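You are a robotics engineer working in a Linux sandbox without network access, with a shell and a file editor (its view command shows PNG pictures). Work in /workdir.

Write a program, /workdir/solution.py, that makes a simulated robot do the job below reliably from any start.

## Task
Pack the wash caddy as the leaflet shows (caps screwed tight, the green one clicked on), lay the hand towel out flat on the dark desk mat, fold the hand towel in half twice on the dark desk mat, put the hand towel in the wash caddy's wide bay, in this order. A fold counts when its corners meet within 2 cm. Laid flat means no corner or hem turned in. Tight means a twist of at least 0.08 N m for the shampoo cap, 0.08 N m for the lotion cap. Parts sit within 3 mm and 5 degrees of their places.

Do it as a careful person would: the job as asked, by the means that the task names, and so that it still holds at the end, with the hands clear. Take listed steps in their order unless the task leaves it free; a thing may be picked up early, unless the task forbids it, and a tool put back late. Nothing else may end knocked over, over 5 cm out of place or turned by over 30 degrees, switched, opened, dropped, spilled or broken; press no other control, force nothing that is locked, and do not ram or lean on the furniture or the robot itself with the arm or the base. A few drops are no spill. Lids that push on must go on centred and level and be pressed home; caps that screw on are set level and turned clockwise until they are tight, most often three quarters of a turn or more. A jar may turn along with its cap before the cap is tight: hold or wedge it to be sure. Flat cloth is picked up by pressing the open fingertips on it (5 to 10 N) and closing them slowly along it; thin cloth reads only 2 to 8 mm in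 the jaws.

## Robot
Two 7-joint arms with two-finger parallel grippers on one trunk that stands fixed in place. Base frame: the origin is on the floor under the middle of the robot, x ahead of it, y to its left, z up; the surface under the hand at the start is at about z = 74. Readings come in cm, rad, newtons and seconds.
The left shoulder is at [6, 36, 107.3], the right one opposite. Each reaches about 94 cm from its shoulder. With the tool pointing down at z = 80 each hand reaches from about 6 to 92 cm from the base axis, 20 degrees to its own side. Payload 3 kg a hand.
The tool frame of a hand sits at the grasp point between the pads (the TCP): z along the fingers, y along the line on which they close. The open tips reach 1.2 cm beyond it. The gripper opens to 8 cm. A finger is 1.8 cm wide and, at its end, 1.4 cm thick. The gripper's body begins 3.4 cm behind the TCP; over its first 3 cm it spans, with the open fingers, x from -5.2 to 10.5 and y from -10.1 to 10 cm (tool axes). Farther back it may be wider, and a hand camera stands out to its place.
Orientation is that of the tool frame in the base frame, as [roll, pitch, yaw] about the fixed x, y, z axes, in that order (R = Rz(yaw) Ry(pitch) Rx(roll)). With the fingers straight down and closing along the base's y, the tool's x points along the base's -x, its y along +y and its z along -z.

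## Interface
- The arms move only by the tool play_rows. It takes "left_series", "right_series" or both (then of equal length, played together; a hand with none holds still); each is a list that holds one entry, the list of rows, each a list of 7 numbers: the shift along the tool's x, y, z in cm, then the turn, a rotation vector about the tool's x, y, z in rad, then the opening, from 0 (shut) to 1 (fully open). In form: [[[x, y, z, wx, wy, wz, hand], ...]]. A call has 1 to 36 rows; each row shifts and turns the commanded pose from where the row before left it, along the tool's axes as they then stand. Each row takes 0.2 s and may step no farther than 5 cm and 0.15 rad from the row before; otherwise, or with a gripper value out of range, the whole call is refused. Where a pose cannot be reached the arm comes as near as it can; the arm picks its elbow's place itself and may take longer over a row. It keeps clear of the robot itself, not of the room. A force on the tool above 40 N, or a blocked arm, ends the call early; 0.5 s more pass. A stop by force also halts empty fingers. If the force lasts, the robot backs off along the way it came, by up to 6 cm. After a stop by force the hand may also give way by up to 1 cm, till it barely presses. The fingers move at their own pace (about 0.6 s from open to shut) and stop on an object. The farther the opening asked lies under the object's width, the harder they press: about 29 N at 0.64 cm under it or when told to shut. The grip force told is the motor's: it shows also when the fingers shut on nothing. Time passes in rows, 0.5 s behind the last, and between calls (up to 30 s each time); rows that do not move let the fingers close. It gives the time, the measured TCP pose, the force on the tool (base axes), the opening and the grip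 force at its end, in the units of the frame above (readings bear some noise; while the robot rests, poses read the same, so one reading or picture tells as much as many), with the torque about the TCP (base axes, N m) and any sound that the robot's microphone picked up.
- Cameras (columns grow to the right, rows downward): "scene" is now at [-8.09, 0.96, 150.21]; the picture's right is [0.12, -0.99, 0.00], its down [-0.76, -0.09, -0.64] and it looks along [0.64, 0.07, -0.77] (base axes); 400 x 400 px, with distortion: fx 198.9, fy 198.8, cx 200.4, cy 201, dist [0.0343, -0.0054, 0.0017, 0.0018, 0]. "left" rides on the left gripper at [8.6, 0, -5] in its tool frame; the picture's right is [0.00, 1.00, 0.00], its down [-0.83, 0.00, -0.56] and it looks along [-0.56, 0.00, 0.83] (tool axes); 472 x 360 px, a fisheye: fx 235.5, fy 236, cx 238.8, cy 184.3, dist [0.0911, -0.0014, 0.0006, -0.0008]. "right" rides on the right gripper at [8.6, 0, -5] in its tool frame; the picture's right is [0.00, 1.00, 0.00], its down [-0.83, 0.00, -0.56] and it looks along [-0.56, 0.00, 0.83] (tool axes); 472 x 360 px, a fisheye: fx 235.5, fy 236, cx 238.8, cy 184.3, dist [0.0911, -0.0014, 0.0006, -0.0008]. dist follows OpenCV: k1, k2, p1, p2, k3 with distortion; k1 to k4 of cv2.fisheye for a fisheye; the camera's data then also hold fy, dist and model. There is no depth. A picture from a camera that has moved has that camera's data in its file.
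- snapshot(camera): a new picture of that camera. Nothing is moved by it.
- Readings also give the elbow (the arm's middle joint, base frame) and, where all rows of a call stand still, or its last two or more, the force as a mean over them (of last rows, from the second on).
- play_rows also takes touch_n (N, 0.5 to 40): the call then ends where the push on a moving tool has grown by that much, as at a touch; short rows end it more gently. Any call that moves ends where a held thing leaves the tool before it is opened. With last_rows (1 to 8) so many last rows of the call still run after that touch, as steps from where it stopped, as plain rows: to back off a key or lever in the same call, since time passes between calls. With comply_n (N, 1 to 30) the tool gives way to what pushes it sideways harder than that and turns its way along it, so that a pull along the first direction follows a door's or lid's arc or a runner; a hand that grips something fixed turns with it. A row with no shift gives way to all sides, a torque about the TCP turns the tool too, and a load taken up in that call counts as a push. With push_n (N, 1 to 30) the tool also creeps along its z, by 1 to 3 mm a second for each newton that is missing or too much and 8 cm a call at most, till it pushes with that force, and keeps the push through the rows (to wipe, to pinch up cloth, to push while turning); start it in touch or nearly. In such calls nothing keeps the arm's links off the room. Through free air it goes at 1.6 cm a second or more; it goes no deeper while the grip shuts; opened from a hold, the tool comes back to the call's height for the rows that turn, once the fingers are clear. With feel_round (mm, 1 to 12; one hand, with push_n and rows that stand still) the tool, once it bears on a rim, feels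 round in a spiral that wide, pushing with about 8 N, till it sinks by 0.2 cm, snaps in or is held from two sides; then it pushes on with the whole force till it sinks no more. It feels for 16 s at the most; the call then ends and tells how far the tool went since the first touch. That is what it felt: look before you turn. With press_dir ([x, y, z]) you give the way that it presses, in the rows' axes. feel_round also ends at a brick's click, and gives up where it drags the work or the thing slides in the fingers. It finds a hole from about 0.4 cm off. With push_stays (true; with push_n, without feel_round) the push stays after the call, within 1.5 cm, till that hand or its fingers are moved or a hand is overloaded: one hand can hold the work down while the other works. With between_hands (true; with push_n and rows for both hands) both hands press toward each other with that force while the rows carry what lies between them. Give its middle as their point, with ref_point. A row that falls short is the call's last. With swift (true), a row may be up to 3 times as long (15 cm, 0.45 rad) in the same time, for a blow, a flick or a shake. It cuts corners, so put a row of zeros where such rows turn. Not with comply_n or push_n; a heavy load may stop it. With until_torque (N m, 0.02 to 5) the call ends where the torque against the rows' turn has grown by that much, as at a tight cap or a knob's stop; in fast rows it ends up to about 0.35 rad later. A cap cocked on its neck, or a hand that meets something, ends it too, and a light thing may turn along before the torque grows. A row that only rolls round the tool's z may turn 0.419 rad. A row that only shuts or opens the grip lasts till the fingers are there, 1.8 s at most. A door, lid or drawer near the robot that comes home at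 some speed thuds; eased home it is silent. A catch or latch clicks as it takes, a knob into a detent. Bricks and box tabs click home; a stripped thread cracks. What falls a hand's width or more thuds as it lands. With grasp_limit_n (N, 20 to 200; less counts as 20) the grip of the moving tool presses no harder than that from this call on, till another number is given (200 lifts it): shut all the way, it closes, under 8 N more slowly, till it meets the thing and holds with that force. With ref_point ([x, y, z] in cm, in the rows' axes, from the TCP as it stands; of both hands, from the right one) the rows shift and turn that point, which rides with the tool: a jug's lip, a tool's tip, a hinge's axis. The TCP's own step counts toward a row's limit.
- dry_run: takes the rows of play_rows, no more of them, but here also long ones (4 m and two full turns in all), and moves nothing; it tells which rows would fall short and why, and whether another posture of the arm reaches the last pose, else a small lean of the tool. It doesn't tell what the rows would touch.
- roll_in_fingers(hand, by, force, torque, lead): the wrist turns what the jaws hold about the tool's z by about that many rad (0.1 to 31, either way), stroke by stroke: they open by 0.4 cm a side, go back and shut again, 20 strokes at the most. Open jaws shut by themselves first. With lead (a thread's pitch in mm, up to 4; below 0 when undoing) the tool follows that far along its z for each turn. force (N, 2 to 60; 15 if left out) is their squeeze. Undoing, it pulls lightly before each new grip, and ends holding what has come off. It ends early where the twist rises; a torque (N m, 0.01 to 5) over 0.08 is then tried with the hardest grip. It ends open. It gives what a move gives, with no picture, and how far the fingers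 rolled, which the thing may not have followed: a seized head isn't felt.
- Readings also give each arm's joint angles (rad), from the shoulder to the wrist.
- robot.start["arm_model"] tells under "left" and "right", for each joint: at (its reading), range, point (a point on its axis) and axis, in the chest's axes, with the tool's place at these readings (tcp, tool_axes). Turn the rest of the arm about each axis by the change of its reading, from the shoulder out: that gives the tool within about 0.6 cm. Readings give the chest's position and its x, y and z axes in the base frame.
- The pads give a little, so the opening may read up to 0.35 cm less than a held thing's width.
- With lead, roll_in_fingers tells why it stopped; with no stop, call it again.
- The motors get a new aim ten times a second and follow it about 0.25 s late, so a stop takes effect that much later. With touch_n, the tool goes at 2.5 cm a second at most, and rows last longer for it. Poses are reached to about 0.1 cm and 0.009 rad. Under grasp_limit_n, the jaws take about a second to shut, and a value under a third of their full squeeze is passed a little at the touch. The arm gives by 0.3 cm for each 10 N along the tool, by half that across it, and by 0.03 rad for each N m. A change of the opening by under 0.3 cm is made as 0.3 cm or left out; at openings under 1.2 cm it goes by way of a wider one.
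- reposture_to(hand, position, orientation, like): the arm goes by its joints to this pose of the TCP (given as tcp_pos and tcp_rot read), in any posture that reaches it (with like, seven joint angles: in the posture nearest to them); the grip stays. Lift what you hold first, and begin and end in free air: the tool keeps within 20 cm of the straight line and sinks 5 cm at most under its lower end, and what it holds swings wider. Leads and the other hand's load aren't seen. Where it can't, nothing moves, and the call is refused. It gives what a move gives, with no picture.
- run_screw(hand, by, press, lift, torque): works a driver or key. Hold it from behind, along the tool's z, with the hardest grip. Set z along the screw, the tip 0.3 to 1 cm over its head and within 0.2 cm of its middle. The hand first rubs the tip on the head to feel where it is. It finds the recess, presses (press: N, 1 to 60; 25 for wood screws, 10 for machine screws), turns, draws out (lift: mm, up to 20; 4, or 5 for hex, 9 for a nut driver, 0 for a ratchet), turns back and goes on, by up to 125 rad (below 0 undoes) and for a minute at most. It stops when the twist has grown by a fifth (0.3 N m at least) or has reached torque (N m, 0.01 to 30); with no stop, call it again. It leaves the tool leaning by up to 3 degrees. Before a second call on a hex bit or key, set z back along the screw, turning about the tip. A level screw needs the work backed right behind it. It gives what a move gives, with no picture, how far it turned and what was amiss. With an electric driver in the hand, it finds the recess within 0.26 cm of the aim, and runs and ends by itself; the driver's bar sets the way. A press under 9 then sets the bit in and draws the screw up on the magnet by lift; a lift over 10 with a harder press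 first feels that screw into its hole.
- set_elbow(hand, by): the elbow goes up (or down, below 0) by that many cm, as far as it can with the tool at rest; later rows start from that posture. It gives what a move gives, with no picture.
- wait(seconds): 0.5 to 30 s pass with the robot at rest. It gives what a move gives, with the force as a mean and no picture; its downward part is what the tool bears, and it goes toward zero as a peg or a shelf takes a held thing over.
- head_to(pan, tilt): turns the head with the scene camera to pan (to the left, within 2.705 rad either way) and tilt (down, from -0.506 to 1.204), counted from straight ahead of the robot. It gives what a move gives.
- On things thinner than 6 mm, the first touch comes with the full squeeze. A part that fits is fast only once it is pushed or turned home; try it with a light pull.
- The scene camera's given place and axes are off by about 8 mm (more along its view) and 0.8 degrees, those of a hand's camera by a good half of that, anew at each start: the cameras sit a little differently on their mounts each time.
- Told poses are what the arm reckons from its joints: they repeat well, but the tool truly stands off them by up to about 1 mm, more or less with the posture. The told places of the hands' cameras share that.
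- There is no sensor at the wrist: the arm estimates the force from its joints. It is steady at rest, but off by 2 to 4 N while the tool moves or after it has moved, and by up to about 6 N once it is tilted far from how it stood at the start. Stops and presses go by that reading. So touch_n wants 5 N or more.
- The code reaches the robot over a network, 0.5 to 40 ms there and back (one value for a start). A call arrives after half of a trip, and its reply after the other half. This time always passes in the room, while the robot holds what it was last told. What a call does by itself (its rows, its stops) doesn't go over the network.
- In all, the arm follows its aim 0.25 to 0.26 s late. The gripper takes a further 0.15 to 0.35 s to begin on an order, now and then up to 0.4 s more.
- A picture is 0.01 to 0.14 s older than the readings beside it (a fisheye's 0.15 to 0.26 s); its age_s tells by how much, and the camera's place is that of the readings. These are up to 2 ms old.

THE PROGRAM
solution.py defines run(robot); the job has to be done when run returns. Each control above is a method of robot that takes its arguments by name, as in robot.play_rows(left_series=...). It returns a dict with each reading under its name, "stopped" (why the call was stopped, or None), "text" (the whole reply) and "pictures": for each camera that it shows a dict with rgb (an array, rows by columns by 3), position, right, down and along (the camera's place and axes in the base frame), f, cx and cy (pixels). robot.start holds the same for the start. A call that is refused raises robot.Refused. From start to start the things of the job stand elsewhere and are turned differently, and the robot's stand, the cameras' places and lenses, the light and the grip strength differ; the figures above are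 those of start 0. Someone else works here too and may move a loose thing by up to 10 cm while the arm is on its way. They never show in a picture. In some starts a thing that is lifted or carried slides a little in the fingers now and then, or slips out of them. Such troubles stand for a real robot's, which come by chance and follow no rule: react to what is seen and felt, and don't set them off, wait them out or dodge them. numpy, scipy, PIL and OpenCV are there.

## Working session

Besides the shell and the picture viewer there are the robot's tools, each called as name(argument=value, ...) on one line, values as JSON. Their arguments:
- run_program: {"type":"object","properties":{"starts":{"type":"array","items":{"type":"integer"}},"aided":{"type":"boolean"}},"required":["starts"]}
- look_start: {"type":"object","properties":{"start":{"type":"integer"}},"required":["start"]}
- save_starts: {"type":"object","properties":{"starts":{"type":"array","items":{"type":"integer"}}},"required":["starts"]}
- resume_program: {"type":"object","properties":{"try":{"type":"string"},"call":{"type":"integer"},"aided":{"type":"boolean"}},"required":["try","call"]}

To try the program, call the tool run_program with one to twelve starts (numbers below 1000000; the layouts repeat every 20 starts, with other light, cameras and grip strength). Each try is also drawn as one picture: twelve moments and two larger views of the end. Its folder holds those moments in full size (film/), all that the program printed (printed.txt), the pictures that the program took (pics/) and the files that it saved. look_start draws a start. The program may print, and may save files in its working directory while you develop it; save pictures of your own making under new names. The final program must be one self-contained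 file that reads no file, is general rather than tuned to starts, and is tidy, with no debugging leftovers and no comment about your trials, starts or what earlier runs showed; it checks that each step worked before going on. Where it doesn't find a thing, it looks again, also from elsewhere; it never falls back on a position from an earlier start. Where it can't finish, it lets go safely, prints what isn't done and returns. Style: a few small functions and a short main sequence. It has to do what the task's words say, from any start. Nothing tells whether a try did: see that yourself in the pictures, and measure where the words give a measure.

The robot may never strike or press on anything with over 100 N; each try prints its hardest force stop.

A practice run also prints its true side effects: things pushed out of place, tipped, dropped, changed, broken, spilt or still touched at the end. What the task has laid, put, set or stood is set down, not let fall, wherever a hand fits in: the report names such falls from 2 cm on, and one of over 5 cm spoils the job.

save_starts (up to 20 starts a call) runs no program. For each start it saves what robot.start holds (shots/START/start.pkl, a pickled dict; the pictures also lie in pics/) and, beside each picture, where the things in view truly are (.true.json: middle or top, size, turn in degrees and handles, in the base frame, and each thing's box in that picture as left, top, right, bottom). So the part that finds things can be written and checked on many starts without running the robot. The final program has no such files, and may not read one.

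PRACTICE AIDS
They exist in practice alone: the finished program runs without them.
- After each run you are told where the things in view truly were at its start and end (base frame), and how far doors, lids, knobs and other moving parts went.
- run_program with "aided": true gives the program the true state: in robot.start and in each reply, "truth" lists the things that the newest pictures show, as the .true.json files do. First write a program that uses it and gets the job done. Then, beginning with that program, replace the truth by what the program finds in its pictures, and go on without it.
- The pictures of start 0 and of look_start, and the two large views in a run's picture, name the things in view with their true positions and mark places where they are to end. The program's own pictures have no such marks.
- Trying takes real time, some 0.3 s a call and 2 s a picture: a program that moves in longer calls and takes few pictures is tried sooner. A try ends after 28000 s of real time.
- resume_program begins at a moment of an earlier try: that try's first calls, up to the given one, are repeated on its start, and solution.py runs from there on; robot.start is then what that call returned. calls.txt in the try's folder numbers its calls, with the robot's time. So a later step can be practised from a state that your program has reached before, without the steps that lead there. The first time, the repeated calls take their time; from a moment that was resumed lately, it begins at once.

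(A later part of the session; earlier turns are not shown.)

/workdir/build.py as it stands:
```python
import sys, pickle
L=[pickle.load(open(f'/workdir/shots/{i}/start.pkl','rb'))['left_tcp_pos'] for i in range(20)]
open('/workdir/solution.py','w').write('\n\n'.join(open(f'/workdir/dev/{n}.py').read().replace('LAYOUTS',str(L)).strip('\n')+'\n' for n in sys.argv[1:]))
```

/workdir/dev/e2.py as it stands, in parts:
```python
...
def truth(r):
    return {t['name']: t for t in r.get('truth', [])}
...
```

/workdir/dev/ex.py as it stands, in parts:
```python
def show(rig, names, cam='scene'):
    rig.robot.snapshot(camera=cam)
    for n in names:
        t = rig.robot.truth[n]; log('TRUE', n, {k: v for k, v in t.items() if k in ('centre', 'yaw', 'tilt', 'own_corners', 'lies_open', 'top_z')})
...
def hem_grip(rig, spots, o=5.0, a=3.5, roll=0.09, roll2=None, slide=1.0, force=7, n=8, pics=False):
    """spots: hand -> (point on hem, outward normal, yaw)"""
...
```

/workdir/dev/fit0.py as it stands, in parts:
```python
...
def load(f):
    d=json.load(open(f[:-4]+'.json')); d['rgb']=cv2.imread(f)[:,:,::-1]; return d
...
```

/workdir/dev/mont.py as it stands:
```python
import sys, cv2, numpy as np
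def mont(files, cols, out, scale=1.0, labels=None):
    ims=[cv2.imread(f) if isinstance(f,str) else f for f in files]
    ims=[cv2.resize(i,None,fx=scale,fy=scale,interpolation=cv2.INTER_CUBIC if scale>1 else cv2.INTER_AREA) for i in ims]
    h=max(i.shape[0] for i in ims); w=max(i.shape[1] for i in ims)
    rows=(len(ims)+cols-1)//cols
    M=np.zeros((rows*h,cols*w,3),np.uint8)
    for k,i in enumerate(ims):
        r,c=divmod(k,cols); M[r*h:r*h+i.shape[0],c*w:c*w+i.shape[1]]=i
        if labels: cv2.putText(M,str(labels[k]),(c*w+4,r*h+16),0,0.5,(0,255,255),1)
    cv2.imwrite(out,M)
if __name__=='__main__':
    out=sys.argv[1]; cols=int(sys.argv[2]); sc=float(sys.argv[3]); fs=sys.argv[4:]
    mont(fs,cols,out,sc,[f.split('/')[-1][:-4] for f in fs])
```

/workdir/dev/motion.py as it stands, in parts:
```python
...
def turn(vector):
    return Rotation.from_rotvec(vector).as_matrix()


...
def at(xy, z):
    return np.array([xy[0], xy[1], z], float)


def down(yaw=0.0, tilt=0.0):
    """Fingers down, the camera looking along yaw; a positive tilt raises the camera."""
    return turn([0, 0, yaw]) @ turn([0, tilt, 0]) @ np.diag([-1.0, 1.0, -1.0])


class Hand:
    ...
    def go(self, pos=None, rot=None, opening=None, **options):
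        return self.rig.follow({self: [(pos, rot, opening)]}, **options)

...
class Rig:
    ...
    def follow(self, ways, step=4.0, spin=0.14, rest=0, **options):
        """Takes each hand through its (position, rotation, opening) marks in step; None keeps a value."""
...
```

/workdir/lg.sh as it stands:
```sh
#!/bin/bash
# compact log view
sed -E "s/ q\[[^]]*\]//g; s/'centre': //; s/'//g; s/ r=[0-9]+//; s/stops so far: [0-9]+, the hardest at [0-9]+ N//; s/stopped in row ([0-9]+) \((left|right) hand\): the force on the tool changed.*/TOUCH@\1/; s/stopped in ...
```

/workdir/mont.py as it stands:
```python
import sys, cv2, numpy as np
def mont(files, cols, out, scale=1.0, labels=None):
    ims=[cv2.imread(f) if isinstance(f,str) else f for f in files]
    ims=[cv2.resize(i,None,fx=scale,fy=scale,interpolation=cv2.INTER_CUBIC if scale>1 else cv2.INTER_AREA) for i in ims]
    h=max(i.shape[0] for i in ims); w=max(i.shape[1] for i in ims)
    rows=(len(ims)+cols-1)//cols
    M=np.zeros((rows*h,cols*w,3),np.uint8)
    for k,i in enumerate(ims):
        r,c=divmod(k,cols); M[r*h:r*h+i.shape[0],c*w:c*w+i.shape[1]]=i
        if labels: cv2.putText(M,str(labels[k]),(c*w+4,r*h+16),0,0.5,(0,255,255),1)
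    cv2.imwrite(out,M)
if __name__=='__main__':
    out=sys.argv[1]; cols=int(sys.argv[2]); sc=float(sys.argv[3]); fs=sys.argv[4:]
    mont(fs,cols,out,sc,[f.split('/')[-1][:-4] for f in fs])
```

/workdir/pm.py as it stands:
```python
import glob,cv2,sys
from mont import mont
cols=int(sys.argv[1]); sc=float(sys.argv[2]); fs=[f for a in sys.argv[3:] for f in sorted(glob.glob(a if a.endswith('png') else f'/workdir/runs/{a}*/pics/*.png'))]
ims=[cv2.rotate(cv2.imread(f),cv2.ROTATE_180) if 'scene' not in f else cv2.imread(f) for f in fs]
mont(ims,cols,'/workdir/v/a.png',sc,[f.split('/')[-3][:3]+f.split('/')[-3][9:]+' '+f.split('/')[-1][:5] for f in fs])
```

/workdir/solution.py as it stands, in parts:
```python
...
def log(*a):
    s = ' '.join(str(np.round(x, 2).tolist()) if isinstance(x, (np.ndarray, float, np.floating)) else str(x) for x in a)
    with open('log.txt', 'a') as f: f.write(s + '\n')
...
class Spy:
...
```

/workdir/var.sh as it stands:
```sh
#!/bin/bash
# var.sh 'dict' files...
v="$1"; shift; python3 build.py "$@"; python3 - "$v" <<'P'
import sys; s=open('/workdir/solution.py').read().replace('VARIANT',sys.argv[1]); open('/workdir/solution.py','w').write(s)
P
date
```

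```bash
cd /workdir; ./lg.sh runs/010*/log.txt | cut -c1-260; python3 pm.py 4 0.85 010
```

```text
VAR {mid: 6.0,o: 6,a: 4.3,roll: 0.13,roll2: 0.2,short: 3.5,tilt: 0,h: 3.0,open: 7}
 #1 t=221.8 l:p[43.14,48.72,76.93] F[0.5,0.0,2.4] g5.98
 #2 t=223.2 {touch_n: 5} l:p[43.14,48.66,75.82] F[-0.1,1.7,3.3] g5.98 TOUCH@4
 #3 t=224.1 {push_n: 7} l:p[43.15,48.66,75.8] F[-0.8,0.5,6.5] g5.98
 #4 snap left
 #5 t=226.9 {push_n: 7} l:p[43.2,45.71,75.76] F[0.9,1.6,6.4] g0.74
 #6 t=228.2 l:p[43.14,45.55,77.05] F[-1.7,0.1,0.5] g0.74
 #7 snap left
 #8 t=231.1 r:p[52.02,-9.96,92.01] F[0.9,-1.8,-0.6] g7.96
 #9 t=235.0 l:p[43.58,27.34,89.53] F[-1.3,-0.7,1.7] g0.74
 #10 t=237.2 l:p[43.8,19.67,84.91] F[0.0,1.0,0.3] g0.74 left hand out of reach,approached as far as the arm can: row 8 (row 8: the arm would meet the other arm; short by 0.8 cm and 0.0 rad)
 #11 snap left
TRUE hand towel {[43.9,20.9,77.0],top_z: 86.2,[[37.5,9.4,75.8],[37.8,8.8,74.3],[39.3,23.2,83.8],[38.4,22.4,84.6]],lies_open: 0.26}
 #12 t=239.6 l:p[43.75,19.64,84.88] F[-2.0,1.3,1.2] g6.97
 #13 t=240.3 l:p[43.73,19.6,87.97] F[1.7,0.6,1.6] g6.97 left hand out of reach,approached as far as the arm can: row 1 (row 1: the arm would meet the other arm; short by 0.9 cm and 0.0 rad)
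 #14 t=242.4 l:p[43.77,19.68,91.89] F[1.6,-0.4,-0.1] g6.97 r:p[51.98,-9.98,98.02] F[2.1,-1.4,-1.8] g7.96 left hand out of reach,approached as far as the arm can: row 2 (row 2: the arm would meet the other arm; short by 2.1 cm and 0.0 rad)
 #15 snap left
TRUE hand towel {[44.2,20.2,75.4],top_z: 79.9,[[37.5,9.5,75.7],[37.8,8.8,74.3],[38.8,24.2,76.7],[39.7,9.1,75.7]],lies_open: 0.26}
```

View /workdir/v/a.png

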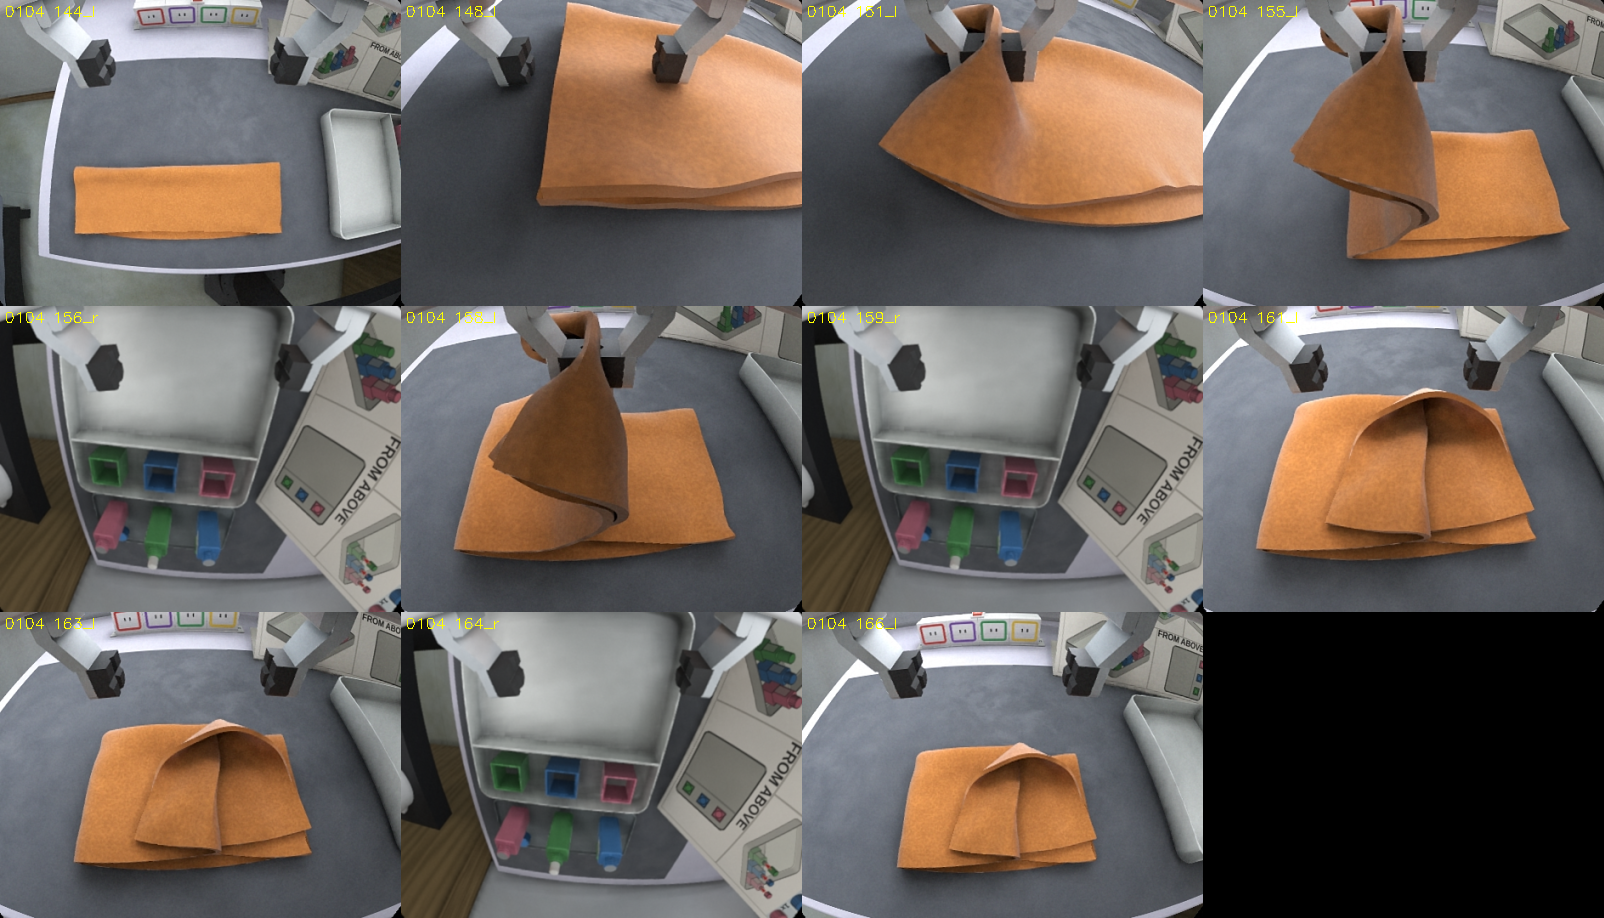

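```bash
cd /workdir; cat > dev/e8.py <<'E'
def run(robot):
    rig = Rig(Spy(robot)); L, Rh = rig.left, rig.right; c = np.array([48.5, -17, 76.3])
    V = VARIANT
    log('VAR', V)
    Y = np.array([0.0, 1.0]); x = 37.2 + V['mid']
    Rh.go([48, -45, 102], down(0))
    if not hem_grip(rig, {L: (np.array([x, 50.0]), Y, 0)}, V['o'], V['a'], V['roll'], V.get('roll2'), pics=False): return
    p0 = L.pos[:2]; goal = np.array([x + 0.7, 8.8 + V['short']])
    def way(fr): return {L: [(at(p0 + (goal - p0) * f, 75.5 + z), turn([t, 0, 0]) @ down(0), None) for f, z, t in fr]}
    rig.follow(way([(0.35, 12, V['air'] * 0.6), (0.6, 13, V['air'])]), step=1.8, rest=2); robot.snapshot(camera='left')
    rig.follow(way([(0.85, 9, V['air'])]), step=1.3, rest=2); robot.snapshot(camera='left')
    rig.follow(way([(1, V['h'], V['tilt'])]), step=1.0, rest=2); show(rig, ['hand towel'], 'left')
    L.go(opening=V['open'], rest=3); robot.snapshot(camera='left')
    L.go(L.pos + [0, -2, 5]); L.go(L.pos + [0, 6, 6], down(0), rest=2); show(rig, ['hand towel'], 'left')
E
./var.sh "dict(mid=4.5,o=6,a=4.3,roll=0.13,roll2=0.2,short=2.5,air=1.0,tilt=0.55,h=3.5,open=7)" motion dbg ex e8
```

```text
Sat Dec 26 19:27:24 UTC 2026
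```

resume_program(try="009_start4", call=115, aided=true)

```text
start 4: the program ran to its end; ended at 243 s after 17 calls; force stops 0; side effects: none; picture: runs/011_start4/film.png
truly, at the start (base frame, cm): shampoo bottle middle [40.0, -37.8, 79.4], turned -90.0 degrees; lotion bottle middle [57.0, -37.8, 79.4], turned -90.0 degrees; mist bottle middle [48.5, -37.8, 80.2], turned -90.0 degrees; shampoo cap middle [48.5, -44.5, 75.4], turned -90.0 degrees; lotion cap middle [40.0, -44.5, 75.4], turned -90.0 degrees; mist cap middle [57.0, -44.5, 76.2], turned -90.0 degrees; hand towel middle [49.9, 21.5, 76.6], its own corners [[42.3, 31.1, 74.3], [54.6, 28.6, 74.3], [64.5, 17.6, 74.6], [48.3, 28.6, 76.8]], 23% lying open; dark desk mat top [53.5, -1.0, 74.0], turned -90.0 degrees; wash caddy's wide bay top [48.5, -12.4, 74.6], turned -90.0 degrees; wash caddy middle [48.5, -17.0, 76.3], turned -90.0 degrees; bottle tray middle [48.5, -41.0, 74.6], turned -90.0 degrees; socket bar switch middle [88.9, 24.8, 82.1], turned to -6.0 degrees (shut -6.0, open 6.0); wash caddy leaflet middle [78.2, -13.7, 87.3], turned -99.0 degrees
truly, at the end (base frame, cm): shampoo bottle middle [40.0, -37.8, 79.4], turned -90.0 degrees; lotion bottle middle [57.0, -37.8, 79.4], turned -90.0 degrees; mist bottle middle [48.5, -37.8, 80.2], turned -90.0 degrees; shampoo cap middle [48.5, -44.5, 75.4], turned -90.0 degrees; lotion cap middle [40.0, -44.5, 75.4], turned -90.0 degrees; mist cap middle [57.0, -44.5, 76.2], turned -90.0 degrees; hand towel middle [43.9, 17.8, 75.2], its own corners [[37.3, 9.3, 74.9], [37.8, 8.6, 74.3], [38.0, 7.4, 75.6], [38.0, 6.3, 74.3]], 27% lying open; dark desk mat top [53.5, -1.0, 74.0], turned -90.0 degrees; wash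 caddy's wide bay top [48.5, -12.4, 74.6], turned -90.0 degrees; bottle tray middle [48.5, -41.0, 74.6], turned -90.0 degrees; wash caddy middle [48.5, -17.0, 76.3], turned -90.0 degrees
truly, parts that move: socket bar switch turns from -6 (shut) to 6 (open) degrees: -6 at the start, -6 to -6 on the way, -6 at the end
```

```bash
cd /workdir; ./lg.sh runs/011*/log.txt | cut -c1-260; python3 pm.py 3 1 011
```

```text
VAR {mid: 4.5,o: 6,a: 4.3,roll: 0.13,roll2: 0.2,short: 2.5,air: 1.0,tilt: 0.55,h: 3.5,open: 7}
 #1 t=220.9 r:p[48.13,-45.06,101.87] F[0.2,1.1,1.3] g7.96
 #2 t=223.7 l:p[41.49,48.65,77.01] F[0.9,-2.0,1.5] g5.98
 #3 t=225.1 {touch_n: 5} l:p[41.62,48.67,75.78] F[-2.0,-1.0,3.5] g5.98 TOUCH@5
 #4 t=226.0 {push_n: 7} l:p[41.62,48.67,75.76] F[-2.6,-1.7,6.9] g5.98
 #5 t=228.7 {push_n: 7} l:p[41.7,45.69,75.79] F[-0.1,2.1,5.8] g0.76
 #6 t=230.1 l:p[41.64,45.67,77.13] F[-1.9,-0.2,1.3] g0.76
 #7 t=233.8 l:p[42.23,25.03,88.53] F[0.1,-2.7,0.9] g0.69
 #8 t=236.3 l:p[42.29,16.48,84.52] F[-0.1,-1.9,2.9] g0.71
 #9 t=238.9 l:p[42.39,11.32,79.08] F[-0.7,0.3,3.4] g0.69
 #10 snap left
TRUE hand towel {[43.8,18.3,75.6],top_z: 81.3,[[37.5,9.2,75.7],[37.8,8.6,74.3],[39.1,13.9,80.0],[37.7,11.6,79.6]],lies_open: 0.24}
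 #11 t=240.8 l:p[42.4,11.34,79.09] F[-0.3,-0.3,1.4] g7.02
 #12 t=241.7 l:p[42.45,9.29,83.99] F[0.6,0.4,0.4] g7.02
 #13 t=243.5 l:p[42.44,15.31,89.98] F[0.8,1.3,2.0] g7.02
 #14 snap left
TRUE hand towel {[43.9,17.8,75.2],top_z: 77.6,[[37.3,9.3,74.9],[37.8,8.6,74.3],[38.0,7.4,75.6],[38.0,6.3,74.3]],lies_open: 0.27}
```

View /workdir/v/a.png

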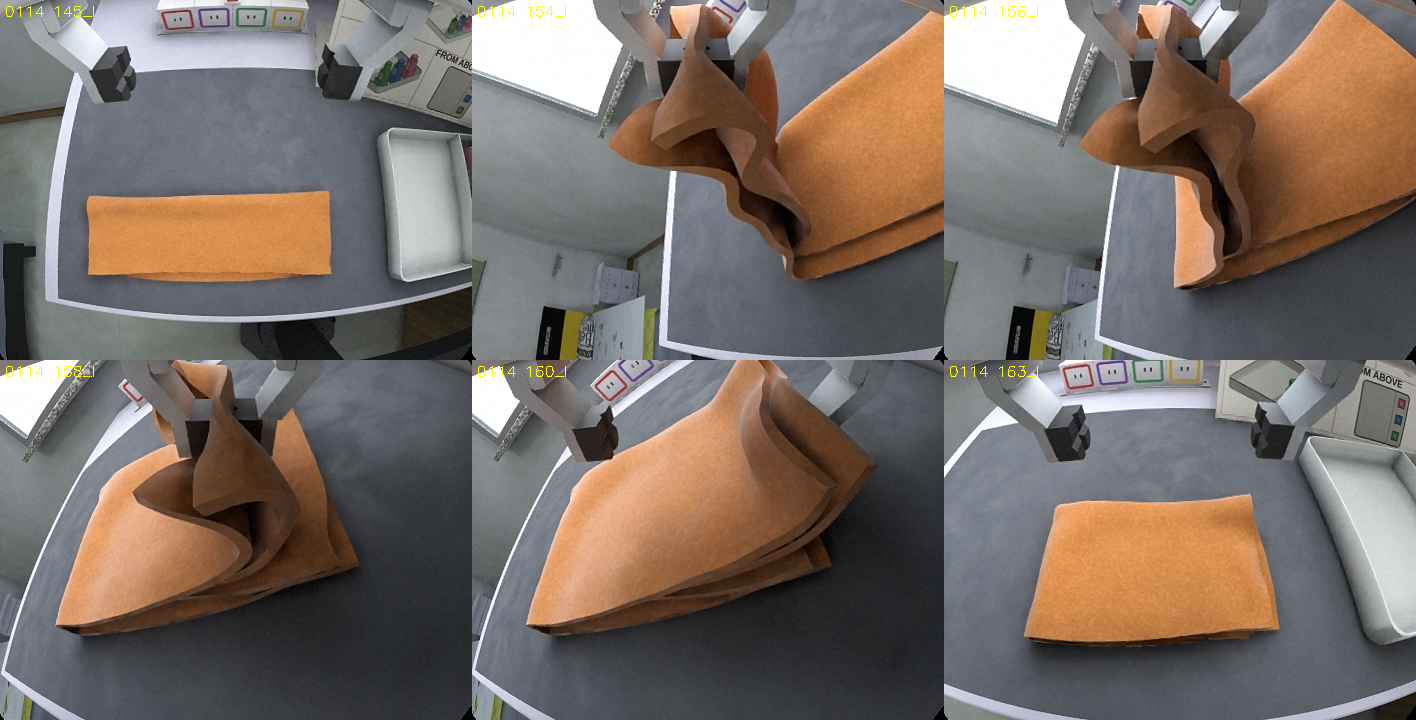

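```bash
cd /workdir
cat > dev/e9.py <<'E'
def run(robot):
    rig = Rig(Spy(robot)); L, Rh = rig.left, rig.right; c = np.array([48.5, -17, 76.3])
    V = VARIANT
    log('VAR', V)
    Y = np.array([0.0, 1.0]); x = 37.2 + V['mid']
    Rh.go([48, -45, 102], down(0))
    if not hem_grip(rig, {L: (np.array([x, 50.0]), Y, 0)}, V['o'], V['a'], V['roll'], V.get('roll2'), pics=False): return
    p0 = L.pos[:2]; goal = np.array([x + 0.5, 8.8 + V['short']])
    def way(fr): return {L: [(at(p0 + (goal - p0) * f, 75.5 + z), turn([t, 0, 0]) @ down(0), None) for f, z, t in fr]}
    rig.follow(way([(0.35, 12, V['air'] * 0.6), (0.6, 13, V['air']), (0.87, 9, V['air']), (1, V['h'], V['tilt'])]), step=1.5, rest=2)
    L.go(opening=V['open'], rest=3)
    L.go(L.pos + [0, -2, 5]); L.go(L.pos + [0, 6, 6], down(0), rest=2); show(rig, ['hand towel'], 'left')
    rig.follow({L: [([45, 45, 100], down(0), 8)], Rh: [([46, -10, 100], down(1.6), 8)]})
    Rh.go([44, 12, 92], down(np.pi), rest=2); show(rig, ['hand towel'], 'right')
    K = np.array(rig.robot.truth['hand towel']['own_corners'])[:, :2]
    e = np.array([K[:, 0].mean() + 6.3, K[:, 1].min() + 0.3])
    if not hem_grip(rig, {Rh: (e, -Y, np.pi)}, 7, 5.3, 0.2, 0.32, pics=True): return
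    p = Rh.pos
    rig.follow({Rh: [(p + [0, 13, 15], down(np.pi), None), (p + [0, 13, 25], None, None)]}, step=2, rest=2); robot.snapshot(camera='right'); robot.snapshot(camera='scene')
    b = np.array([c[0], c[1] + 5.2])
    rig.follow({Rh: [(at(b + [8.5, 0], 102), down(np.pi / 2), None), (at(b + [8.5, 0], 93), None, None)]}, step=2, spin=0.1, rest=2); robot.snapshot(camera='right')
    rig.follow({Rh: [(at(b + [-5.7, 0], 78.3), None, None)]}, step=1.3, rest=2); show(rig, ['hand towel'], 'right')
    Rh.go(opening=7, rest=3); robot.snapshot(camera='right')
    Rh.go(Rh.pos + [0, 0, 12], rest=2); show(rig, ['hand towel'], 'right')
E
./var.sh "dict(mid=4.5,o=6,a=4.3,roll=0.13,roll2=0.2,short=4.4,air=1.0,tilt=0.55,h=3.5,open=7)" motion dbg ex e9
```

```text
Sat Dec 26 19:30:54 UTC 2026
```

resume_program(try="009_start4", call=115, aided=true)

```text
start 4: the program ran to its end; ended at 272 s after 32 calls; force stops 1, the hardest at 40 N; side effects: none; picture: runs/012_start4/film.png
truly, at the start (base frame, cm): shampoo bottle middle [40.0, -37.8, 79.4], turned -90.0 degrees; lotion bottle middle [57.0, -37.8, 79.4], turned -90.0 degrees; mist bottle middle [48.5, -37.8, 80.2], turned -90.0 degrees; shampoo cap middle [48.5, -44.5, 75.4], turned -90.0 degrees; lotion cap middle [40.0, -44.5, 75.4], turned -90.0 degrees; mist cap middle [57.0, -44.5, 76.2], turned -90.0 degrees; hand towel middle [49.9, 21.5, 76.6], its own corners [[42.3, 31.1, 74.3], [54.6, 28.6, 74.3], [64.5, 17.6, 74.6], [48.3, 28.6, 76.8]], 23% lying open; dark desk mat top [53.5, -1.0, 74.0], turned -90.0 degrees; wash caddy's wide bay top [48.5, -12.4, 74.6], turned -90.0 degrees; wash caddy middle [48.5, -17.0, 76.3], turned -90.0 degrees; bottle tray middle [48.5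, -41.0, 74.6], turned -90.0 degrees; socket bar switch middle [88.9, 24.8, 82.1], turned to -6.0 degrees (shut -6.0, open 6.0); wash caddy leaflet middle [78.2, -13.7, 87.3], turned -99.0 degrees
truly, at the end (base frame, cm): shampoo bottle middle [40.0, -37.8, 79.4], turned -90.0 degrees; lotion bottle middle [57.0, -37.8, 79.4], turned -90.0 degrees; mist bottle middle [48.5, -37.8, 80.2], turned -90.0 degrees; shampoo cap middle [48.5, -44.5, 75.4], turned -90.0 degrees; lotion cap middle [40.0, -44.5, 75.4], turned -90.0 degrees; mist cap middle [57.0, -44.5, 76.2], turned -90.0 degrees; hand towel middle [48.3, -12.0, 75.9], its own corners [[40.0, -4.8, 75.5], [39.4, -4.9, 74.9], [39.4, -5.5, 76.9], [38.1, -5.5, 75.7]], 26% lying open; dark desk mat top [53.5, -1.0, 74.0], turned -90.0 degrees; wash caddy's wide bay top [48.5, -12.4, 74.6], turned -90.0 degrees; wash caddy middle [48.5, -17.0, 76.3], turned -90.0 degrees; bottle tray middle [48.5, -41.0, 74.6], turned -90.0 degrees; wash caddy leaflet middle [78.2, -13.7, 87.3], turned -99.0 degrees
truly, parts that move: socket bar switch turns from -6 (shut) to 6 (open) degrees: -6 at the start, -6 to -6 on the way, -6 at the end
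```

```bash
cd /workdir; ./lg.sh runs/012*/log.txt | cut -c1-260; python3 pm.py 4 0.85 012
```

```text
VAR {mid: 4.5,o: 6,a: 4.3,roll: 0.13,roll2: 0.2,short: 4.4,air: 1.0,tilt: 0.55,h: 3.5,open: 7}
 #1 t=221.0 r:p[48.05,-45.02,101.85] F[0.9,1.4,1.1] g7.96
 #2 t=223.7 l:p[41.5,48.64,76.92] F[0.2,-2.3,1.6] g5.98
 #3 t=225.1 {touch_n: 5} l:p[41.72,48.65,75.79] F[-1.0,-0.5,2.8] g5.98 TOUCH@4
 #4 t=226.0 {push_n: 7} l:p[41.71,48.65,75.77] F[1.4,-1.3,6.7] g5.98
 #5 t=228.7 {push_n: 7} l:p[41.7,45.63,75.74] F[-0.7,2.6,7.7] g0.83
 #6 t=230.0 l:p[41.63,45.6,77.11] F[-0.7,-1.3,1.2] g0.83
 #7 t=236.8 l:p[42.28,13.23,79.04] F[-0.3,0.1,1.7] g0.78
 #8 t=238.9 l:p[42.18,13.25,79.05] F[-0.6,-0.1,1.4] g7.04
 #9 t=239.8 l:p[42.2,11.24,83.99] F[1.3,-0.7,0.2] g7.04
 #10 t=241.5 l:p[42.19,17.24,90.05] F[0.0,0.0,0.7] g7.04
 #11 snap left
TRUE hand towel {[43.8,19.0,75.2],top_z: 77.7,[[37.3,9.5,75.0],[37.8,8.8,74.3],[37.6,9.4,76.2],[37.5,8.4,75.7]],lies_open: 0.26}
 #12 t=244.5 l:p[44.92,44.94,99.99] F[-0.2,0.2,1.7] g8.0 r:p[46.01,-10.04,100.0] F[0.3,0.2,0.0] g7.96
 #13 t=247.6 r:p[44.05,12.03,91.89] F[-0.2,0.1,0.4] g7.96
 #14 snap right
TRUE hand towel {[43.8,19.0,75.2],top_z: 77.7,[[37.3,9.5,75.0],[37.8,8.8,74.3],[37.6,9.4,76.2],[37.5,8.4,75.7]],lies_open: 0.26}
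 #15 t=249.1 r:p[43.92,10.5,76.96] F[-0.1,1.3,1.0] g6.95
 #16 t=250.4 {touch_n: 5} r:p[43.91,10.55,76.21] F[0.3,0.3,2.8] g6.95 TOUCH@4
 #17 t=251.3 {push_n: 7} r:p[43.91,10.55,76.18] F[-0.3,-0.1,6.3] g6.95
 #18 snap right
 #19 t=254.1 {push_n: 7} r:p[44.04,13.99,76.54] F[0.6,-0.5,8.3] g1.15
 #20 t=255.4 r:p[43.92,13.96,77.8] F[-0.1,1.3,0.4] g1.13
 #21 snap right
 #22 t=258.5 r:p[44.03,26.27,95.91] F[0.4,1.1,1.2] g1.1 OVERLOAD@14
 #23 t=264.7 r:p[57.11,-11.81,92.53] F[2.4,1.8,1.1] g1.06 
 #24 t=268.8 r:p[42.81,-11.84,78.42] F[0.6,2.1,0.3] g1.06 
 #25 snap right
TRUE hand towel {[48.5,-12.1,76.4],top_z: 82.1,[[40.5,-5.8,79.0],[39.4,-6.8,76.6],[44.7,-6.2,82.1],[39.4,-7.1,79.4]],lies_open: 0.22}
 #26 t=270.6 r:p[42.8,-11.78,78.34] F[0.4,0.7,-0.3] g7.02 
 #27 t=272.1 r:p[42.83,-11.82,90.32] F[0.8,0.5,-1.0] g7.02 
 #28 snap right
TRUE hand towel {[48.3,-12.0,75.9],top_z: 78.1,[[40.0,-4.8,75.5],[39.4,-4.9,74.9],[39.4,-5.5,76.9],[38.1,-5.5,75.7]],lies_open: 0.26}
```

View /workdir/v/a.png

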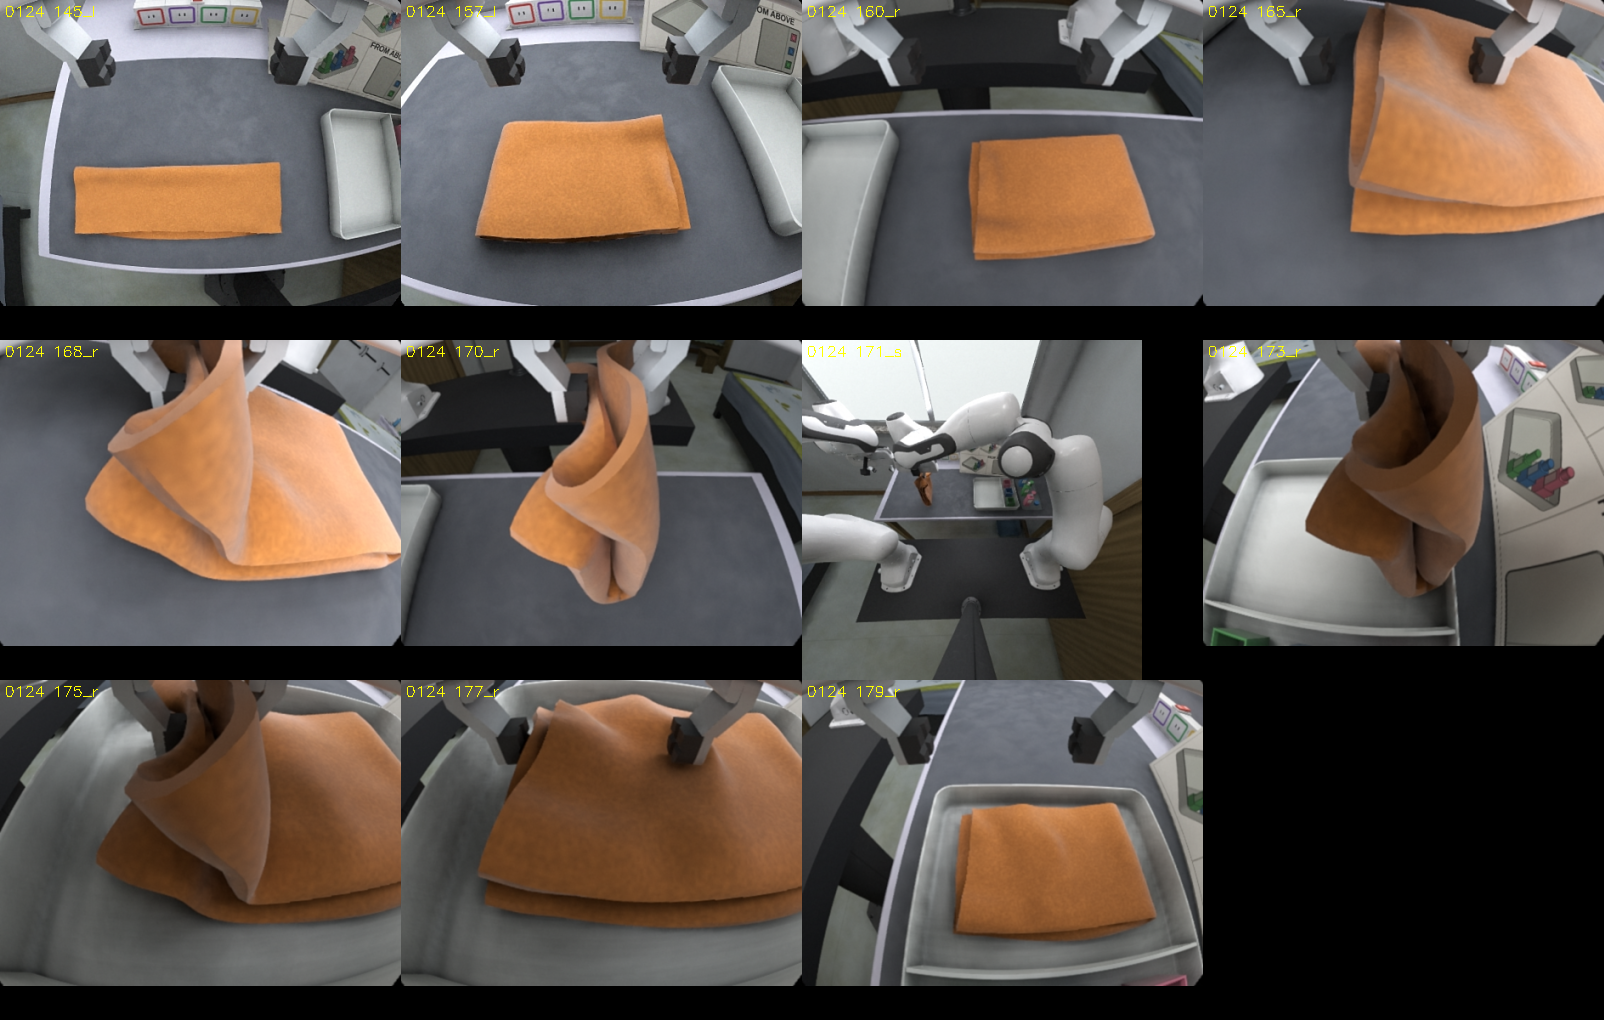

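```bash
cd /workdir
cat dev/e3.py | sed -n '1,200p' | cut -c1-200 | grep -n "" | sed -n '30,120p'; ls runs/004_start10/pics | grep png | tr '\n' ' '
```

```text
30:        if n == 'mist':
31:            h.go(rest=12, push_n=25); show(rig, [n + ' cap', n + ' bottle'], 'right')
32:        else:
33:            for k in range(2):
34:                rig.call('roll_in_fingers', hand='right', by=12, force=20, torque=0.15, lead=3); show(rig, [n + ' cap', n + ' bottle'], 'right')
35:            h.opening = h.gap
36:        h.go(opening=5.5, rest=3); h.go(at([max(s[0], 39), s[1]], 91), R, rest=2); show(rig, [n + ' cap', n + ' bottle'], 'right')
37:
38:def corners(rig, c):
39:    L, Rh = rig.left, rig.right
40:    rig.follow({L: [(L.pos + [0, 0, 6], None, None), (np.array([c[0] + 3, c[1] + 42, 106]), down(0, 0.38), 8.0)], Rh: [(Rh.pos + [0, 0, 6], None, None), (np.array([45, c[1] + 5, 100]), down(0.5), 8.0)
41:    show(rig, ['hand towel'], 'left')
42:    return np.array(rig.robot.truth['hand towel']['own_corners'])
43:def pinch(rig, spots, o=4.0):
44:    rig.follow({h: [(at(p, 86), R, o), (at(p, 77.5), R, o)] for h, (p, R) in spots.items()})
45:    for h, (p, R) in spots.items():
46:        h.go(at(p, 74), R, step=0.5, touch_n=5)
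47:    for h, (p, R) in spots.items():
48:        rig.follow({h: [(None, None, x) for x in [o] * 2 + list(np.linspace(o, 0, 8)) + [0, 0]]}, push_n=7, press_dir=(R.T @ -UP).tolist())
49:def fit_yaw(h, p, a):
50:    az = heading(p[:2] - h.shoulder[:2]); return az + wrap(a - az, np.pi)
51:def release(rig, hands, o=4.0):
52:    rig.follow({h: [(None, None, x) for x in np.linspace(1, o, 4)] for h in hands}, rest=2)
53:def towel(rig, V):
54:    T = rig.robot.truth; L, Rh = rig.left, rig.right; c = np.array(T['wash caddy']['centre'])
55:    K = corners(rig, c); m = np.array(T['hand towel']['centre'])
56:    d = unit((m - K[0])[:2]); x0 = max(c[0] - 15, 37)
57:    pinch(rig, {L: (K[0, :2] + 2 * d, down(fit_yaw(L, K[0], heading(d))))})
58:    xm = x0 + 12; yr = c[1] + 25
59:    Rl = down(np.pi / 2 * V.get('s', 1))
60:    rig.follow({L: [(L.pos + [0, 0, 10], None, None), (np.array([xm, yr + 46, 121]), Rl, None), (np.array([xm, yr + 20, 96]), Rl, None), (np.array([xm, yr + 6, 82]), Rl, None), (np.array([xm, yr, 76])
61:    release(rig, [L]); K = corners(rig, c)
62:    # diagonal
63:    d = unit((K[2] - K[0])[:2])
64:    pinch(rig, {Rh: (K[0, :2] + 1.8 * d, down(fit_yaw(Rh, K[0], heading(d)))), L: (K[2, :2] - 1.8 * d, down(fit_yaw(L, K[2], heading(d) + V.get('ds', 0))))})
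65:    rr, rl = Rh.rot, L.rot
66:    def both(x, z, w, rr, rl): return (np.array([x, yr + 19 - w / 2, z]), rr, None), (np.array([x, yr + 19 + w / 2, z]), rl, None)
67:    def go2(ms, **kw): return rig.follow({Rh: [m[0] for m in ms], L: [m[1] for m in ms]}, **kw)
68:    go2([both(xm, 88, 36, rr, rl), both(x0 + 1, 102, 36, rr, rl)], rest=2); rig.robot.snapshot(camera='scene')
69:    go2([both(x0 + 1, 102, 48, rr, rl)], touch_n=6, step=0.5); w = np.linalg.norm(L.pos - Rh.pos) - 1.5; log('TAUT', w + 1.5); show(rig, ['hand towel'])
70:    go2([both(x0 + 1, 97, w, rr, rl), both(x0 + 12, 88, w, rr, rl), both(x0 + 21, 80, w, rr, rl), both(x0 + 24, 76, w, rr, rl)], step=3)
71:    release(rig, [L, Rh]); K = corners(rig, c)
72:    # long edge: far right corner with near left one, or the other pair
73:    a, b = (0, 3) if V.get('pair', 0) == 0 else (1, 2)
74:    if K[a, 1] > K[b, 1]: a, b = b, a
75:    e = unit((K[b] - K[a])[:2]); n = np.array([-e[1], e[0]]); n *= np.sign(n @ (K.mean(0) - K[a])[:2])
76:    ins = V.get('ins', 1.5); sk = V.get('sk', 0) * np.sign(e[0] * n[1] - e[1] * n[0])
77:    ya, yb = fit_yaw(Rh, K[a], heading(n) - sk), fit_yaw(L, K[b], heading(n) + sk)
78:    pinch(rig, {Rh: (K[a, :2] + ins * (e + n), down(ya)), L: (K[b, :2] + ins * (n - e), down(yb))}, V.get('o', 4.0))
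79:    rot = np.pi / 2 - heading(e); rr, rl = down(ya + rot), down(yb + rot)
80:    back = (turn([0, 0, rot])[:2, :2] @ n)[0] > 0; log('back', back, rot)
81:    xs, sg = (x0 + 27, -1) if back else (x0 - 2, 1)
82:    w = np.linalg.norm(L.pos - Rh.pos) - 2
83:    rig.follow({h: [(h.pos + [0, 0, 12], None, None)] for h in (L, Rh)})
84:    go2([both(xs, 103, w, rr, rl)], rest=2); show(rig, ['hand towel'])
85:    go2([both(xs, 103, 42, rr, rl)], touch_n=6, step=0.5); w = np.linalg.norm(L.pos - Rh.pos) - 1.0; log('TAUT', w + 1); show(rig, ['hand towel'])
86:    go2([both(xs, 99, w, rr, rl), both(xs + sg * 11, 91, w, rr, rl), both(xs + sg * 21, 81, w, rr, rl), both(xs + sg * 26, 76, w, rr, rl)], step=3, rest=2)
87:    show(rig, ['hand towel'], 'left'); rig.robot.snapshot(camera='right')
88:    release(rig, [L, Rh]); K = corners(rig, c)
89:    # fold 1: far edge to near edge
90:    o = np.argsort(K[:, 0]); near = sorted(o[:2], key=lambda i: K[i, 1]); far = sorted(o[2:], key=lambda i: K[i, 1])
91:    e = unit((K[far[1]] - K[far[0]] + K[near[1]] - K[near[0]])[:2]); n = np.array([-e[1], e[0]]); yaw = heading(-n)
92:    t0, t1 = V.get('t', (0, 0)); ie = V.get('ie', ins)
93:    S = {Rh: K[far[0], :2] + ie * e + ins * n, L: K[far[1], :2] - ie * e + ins * n}
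94:    E = {Rh: K[near[0], :2] + ie * e - ins * n, L: K[near[1], :2] - ie * e - ins * n}
95:    pinch(rig, {h: (S[h], down(yaw, t0)) for h in S}, V.get('o', 4.0))
96:    way = [(0.0, 2), (0.2, 7), (0.5, 10), (0.75, 7.5), (0.95, 3.5), (1.0, 1.5)]
97:    rig.follow({h: [(at(S[h] + (E[h] - S[h]) * u, 75.3 + z), down(yaw, t0 + (t1 - t0) * min(1, u * 1.3)), None) for u, z in way] for h in S}, step=2, rest=2)
98:    show(rig, ['hand towel'], 'left'); rig.robot.snapshot(camera='right')
99:    release(rig, [L, Rh]); K = corners(rig, c)
100:    # fold 2: left end to right end
101:    S = (K[far[1], :2] + K[near[1], :2]) / 2 - n * 5 - e * 2; E = (K[far[0], :2] + K[near[0], :2]) / 2 - n * 5 + e * 2
102:    yaw = heading(e); s = 1
103:    if V.get('flip'): yaw -= np.pi; s = -1
104:    pinch(rig, {L: (S, down(yaw, s * min(t0, 0.35 if s < 0 else 1)))}, V.get('o2', 6.0)); show(rig, ['hand towel'], 'left')
105:    way = [(0.0, 2), (0.2, 9), (0.5, 14), (0.75, 10), (0.95, 4.5), (1.0, 2.5)]
106:    rig.follow({L: [(at(S + (E - S) * u, 75.6 + z), down(yaw, s * (t0 + (t1 - t0) * min(1, u * 1.3))), None) for u, z in way]}, step=2, rest=2)
107:    show(rig, ['hand towel'], 'left')
108:    release(rig, [L], 6.0); K = corners(rig, c)
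109:    L.go(np.array([K[:, 0].mean() + 5, K[:, 1].mean() + 5, 88]), down(0, 0.2), rest=2); rig.robot.snapshot(camera='left')
110:VARS = {8: {}, 10: dict(t=(0.5, -0.35), pair=1), 17: dict(t=(0.3, -0.3), sk=0.78, s=-1), 4: dict(t=(0.5, -0.3), ins=2.5, o=4.0, pair=1, flip=1), 11: dict(t=(0.5, -0.35), ins=1.2, o=2.5, s=-1, o2=4.0),
111:        12: dict(t=(0.0, -0.3), ins=2, ie=3.5, o=5, pair=1, o2=8.0), 18: dict(t=(0.6, -0.35), sk=0.78, ins=1.5, ie=1.0, o=3, o2=4.0)}
112:def run(robot):
113:    rig = Rig(Spy(robot)); k = layout(robot)
114:    if k in VARS: towel(rig, VARS[k])
115:    else: kit(rig)
000_left.png 000_right.png 000_scene.png 002_left.png 014_left.png 024_scene.png 026_scene.png 031_left.png 042_scene.png 044_scene.png 046_left.png 047_right.png 051_left.png 061_left.png 062_right.png 066_left.png 071_left.png 073_left.png 077_left.png 079_left.png 
```

```bash
cd /workdir; python3 - <<'E'
import glob,cv2,json,numpy as np
from mont import mont
ims=[];lab=[]
for s in (0,1,3,4,6,8,9,10,11,12,17,18):
    for f in sorted(glob.glob(f'runs/004_start{s}/pics/*left.png')):
        j=json.load(open(f[:-4]+'.json'))
        if f.endswith('000_left.png'): continue
        if j['position'][2]>108 and j['along'][2]<-0.9:
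            ims.append(cv2.rotate(cv2.imread(f),cv2.ROTATE_180)[70:330,40:440]); lab.append(f'{s} {f[-12:-9]}')
print(len(ims)); mont(ims,6,'v/a.png',0.68,lab); print(j)
E
```

```text
38
{'position': [48.04, 8.33, 94.63], 'right': [-0.0, 1.0, 0.0001], 'down': [0.9222, 0.0, 0.3867], 'along': [0.3867, -0.0, -0.9222], 'f': 235.5, 'cx': 238.8, 'cy': 184.3, 'fy': 236.0, 'dist': [0.0911, -0.0014, 0.0006, -0.0008], 'model': 'fisheye', 'age_s': 0.185}
```

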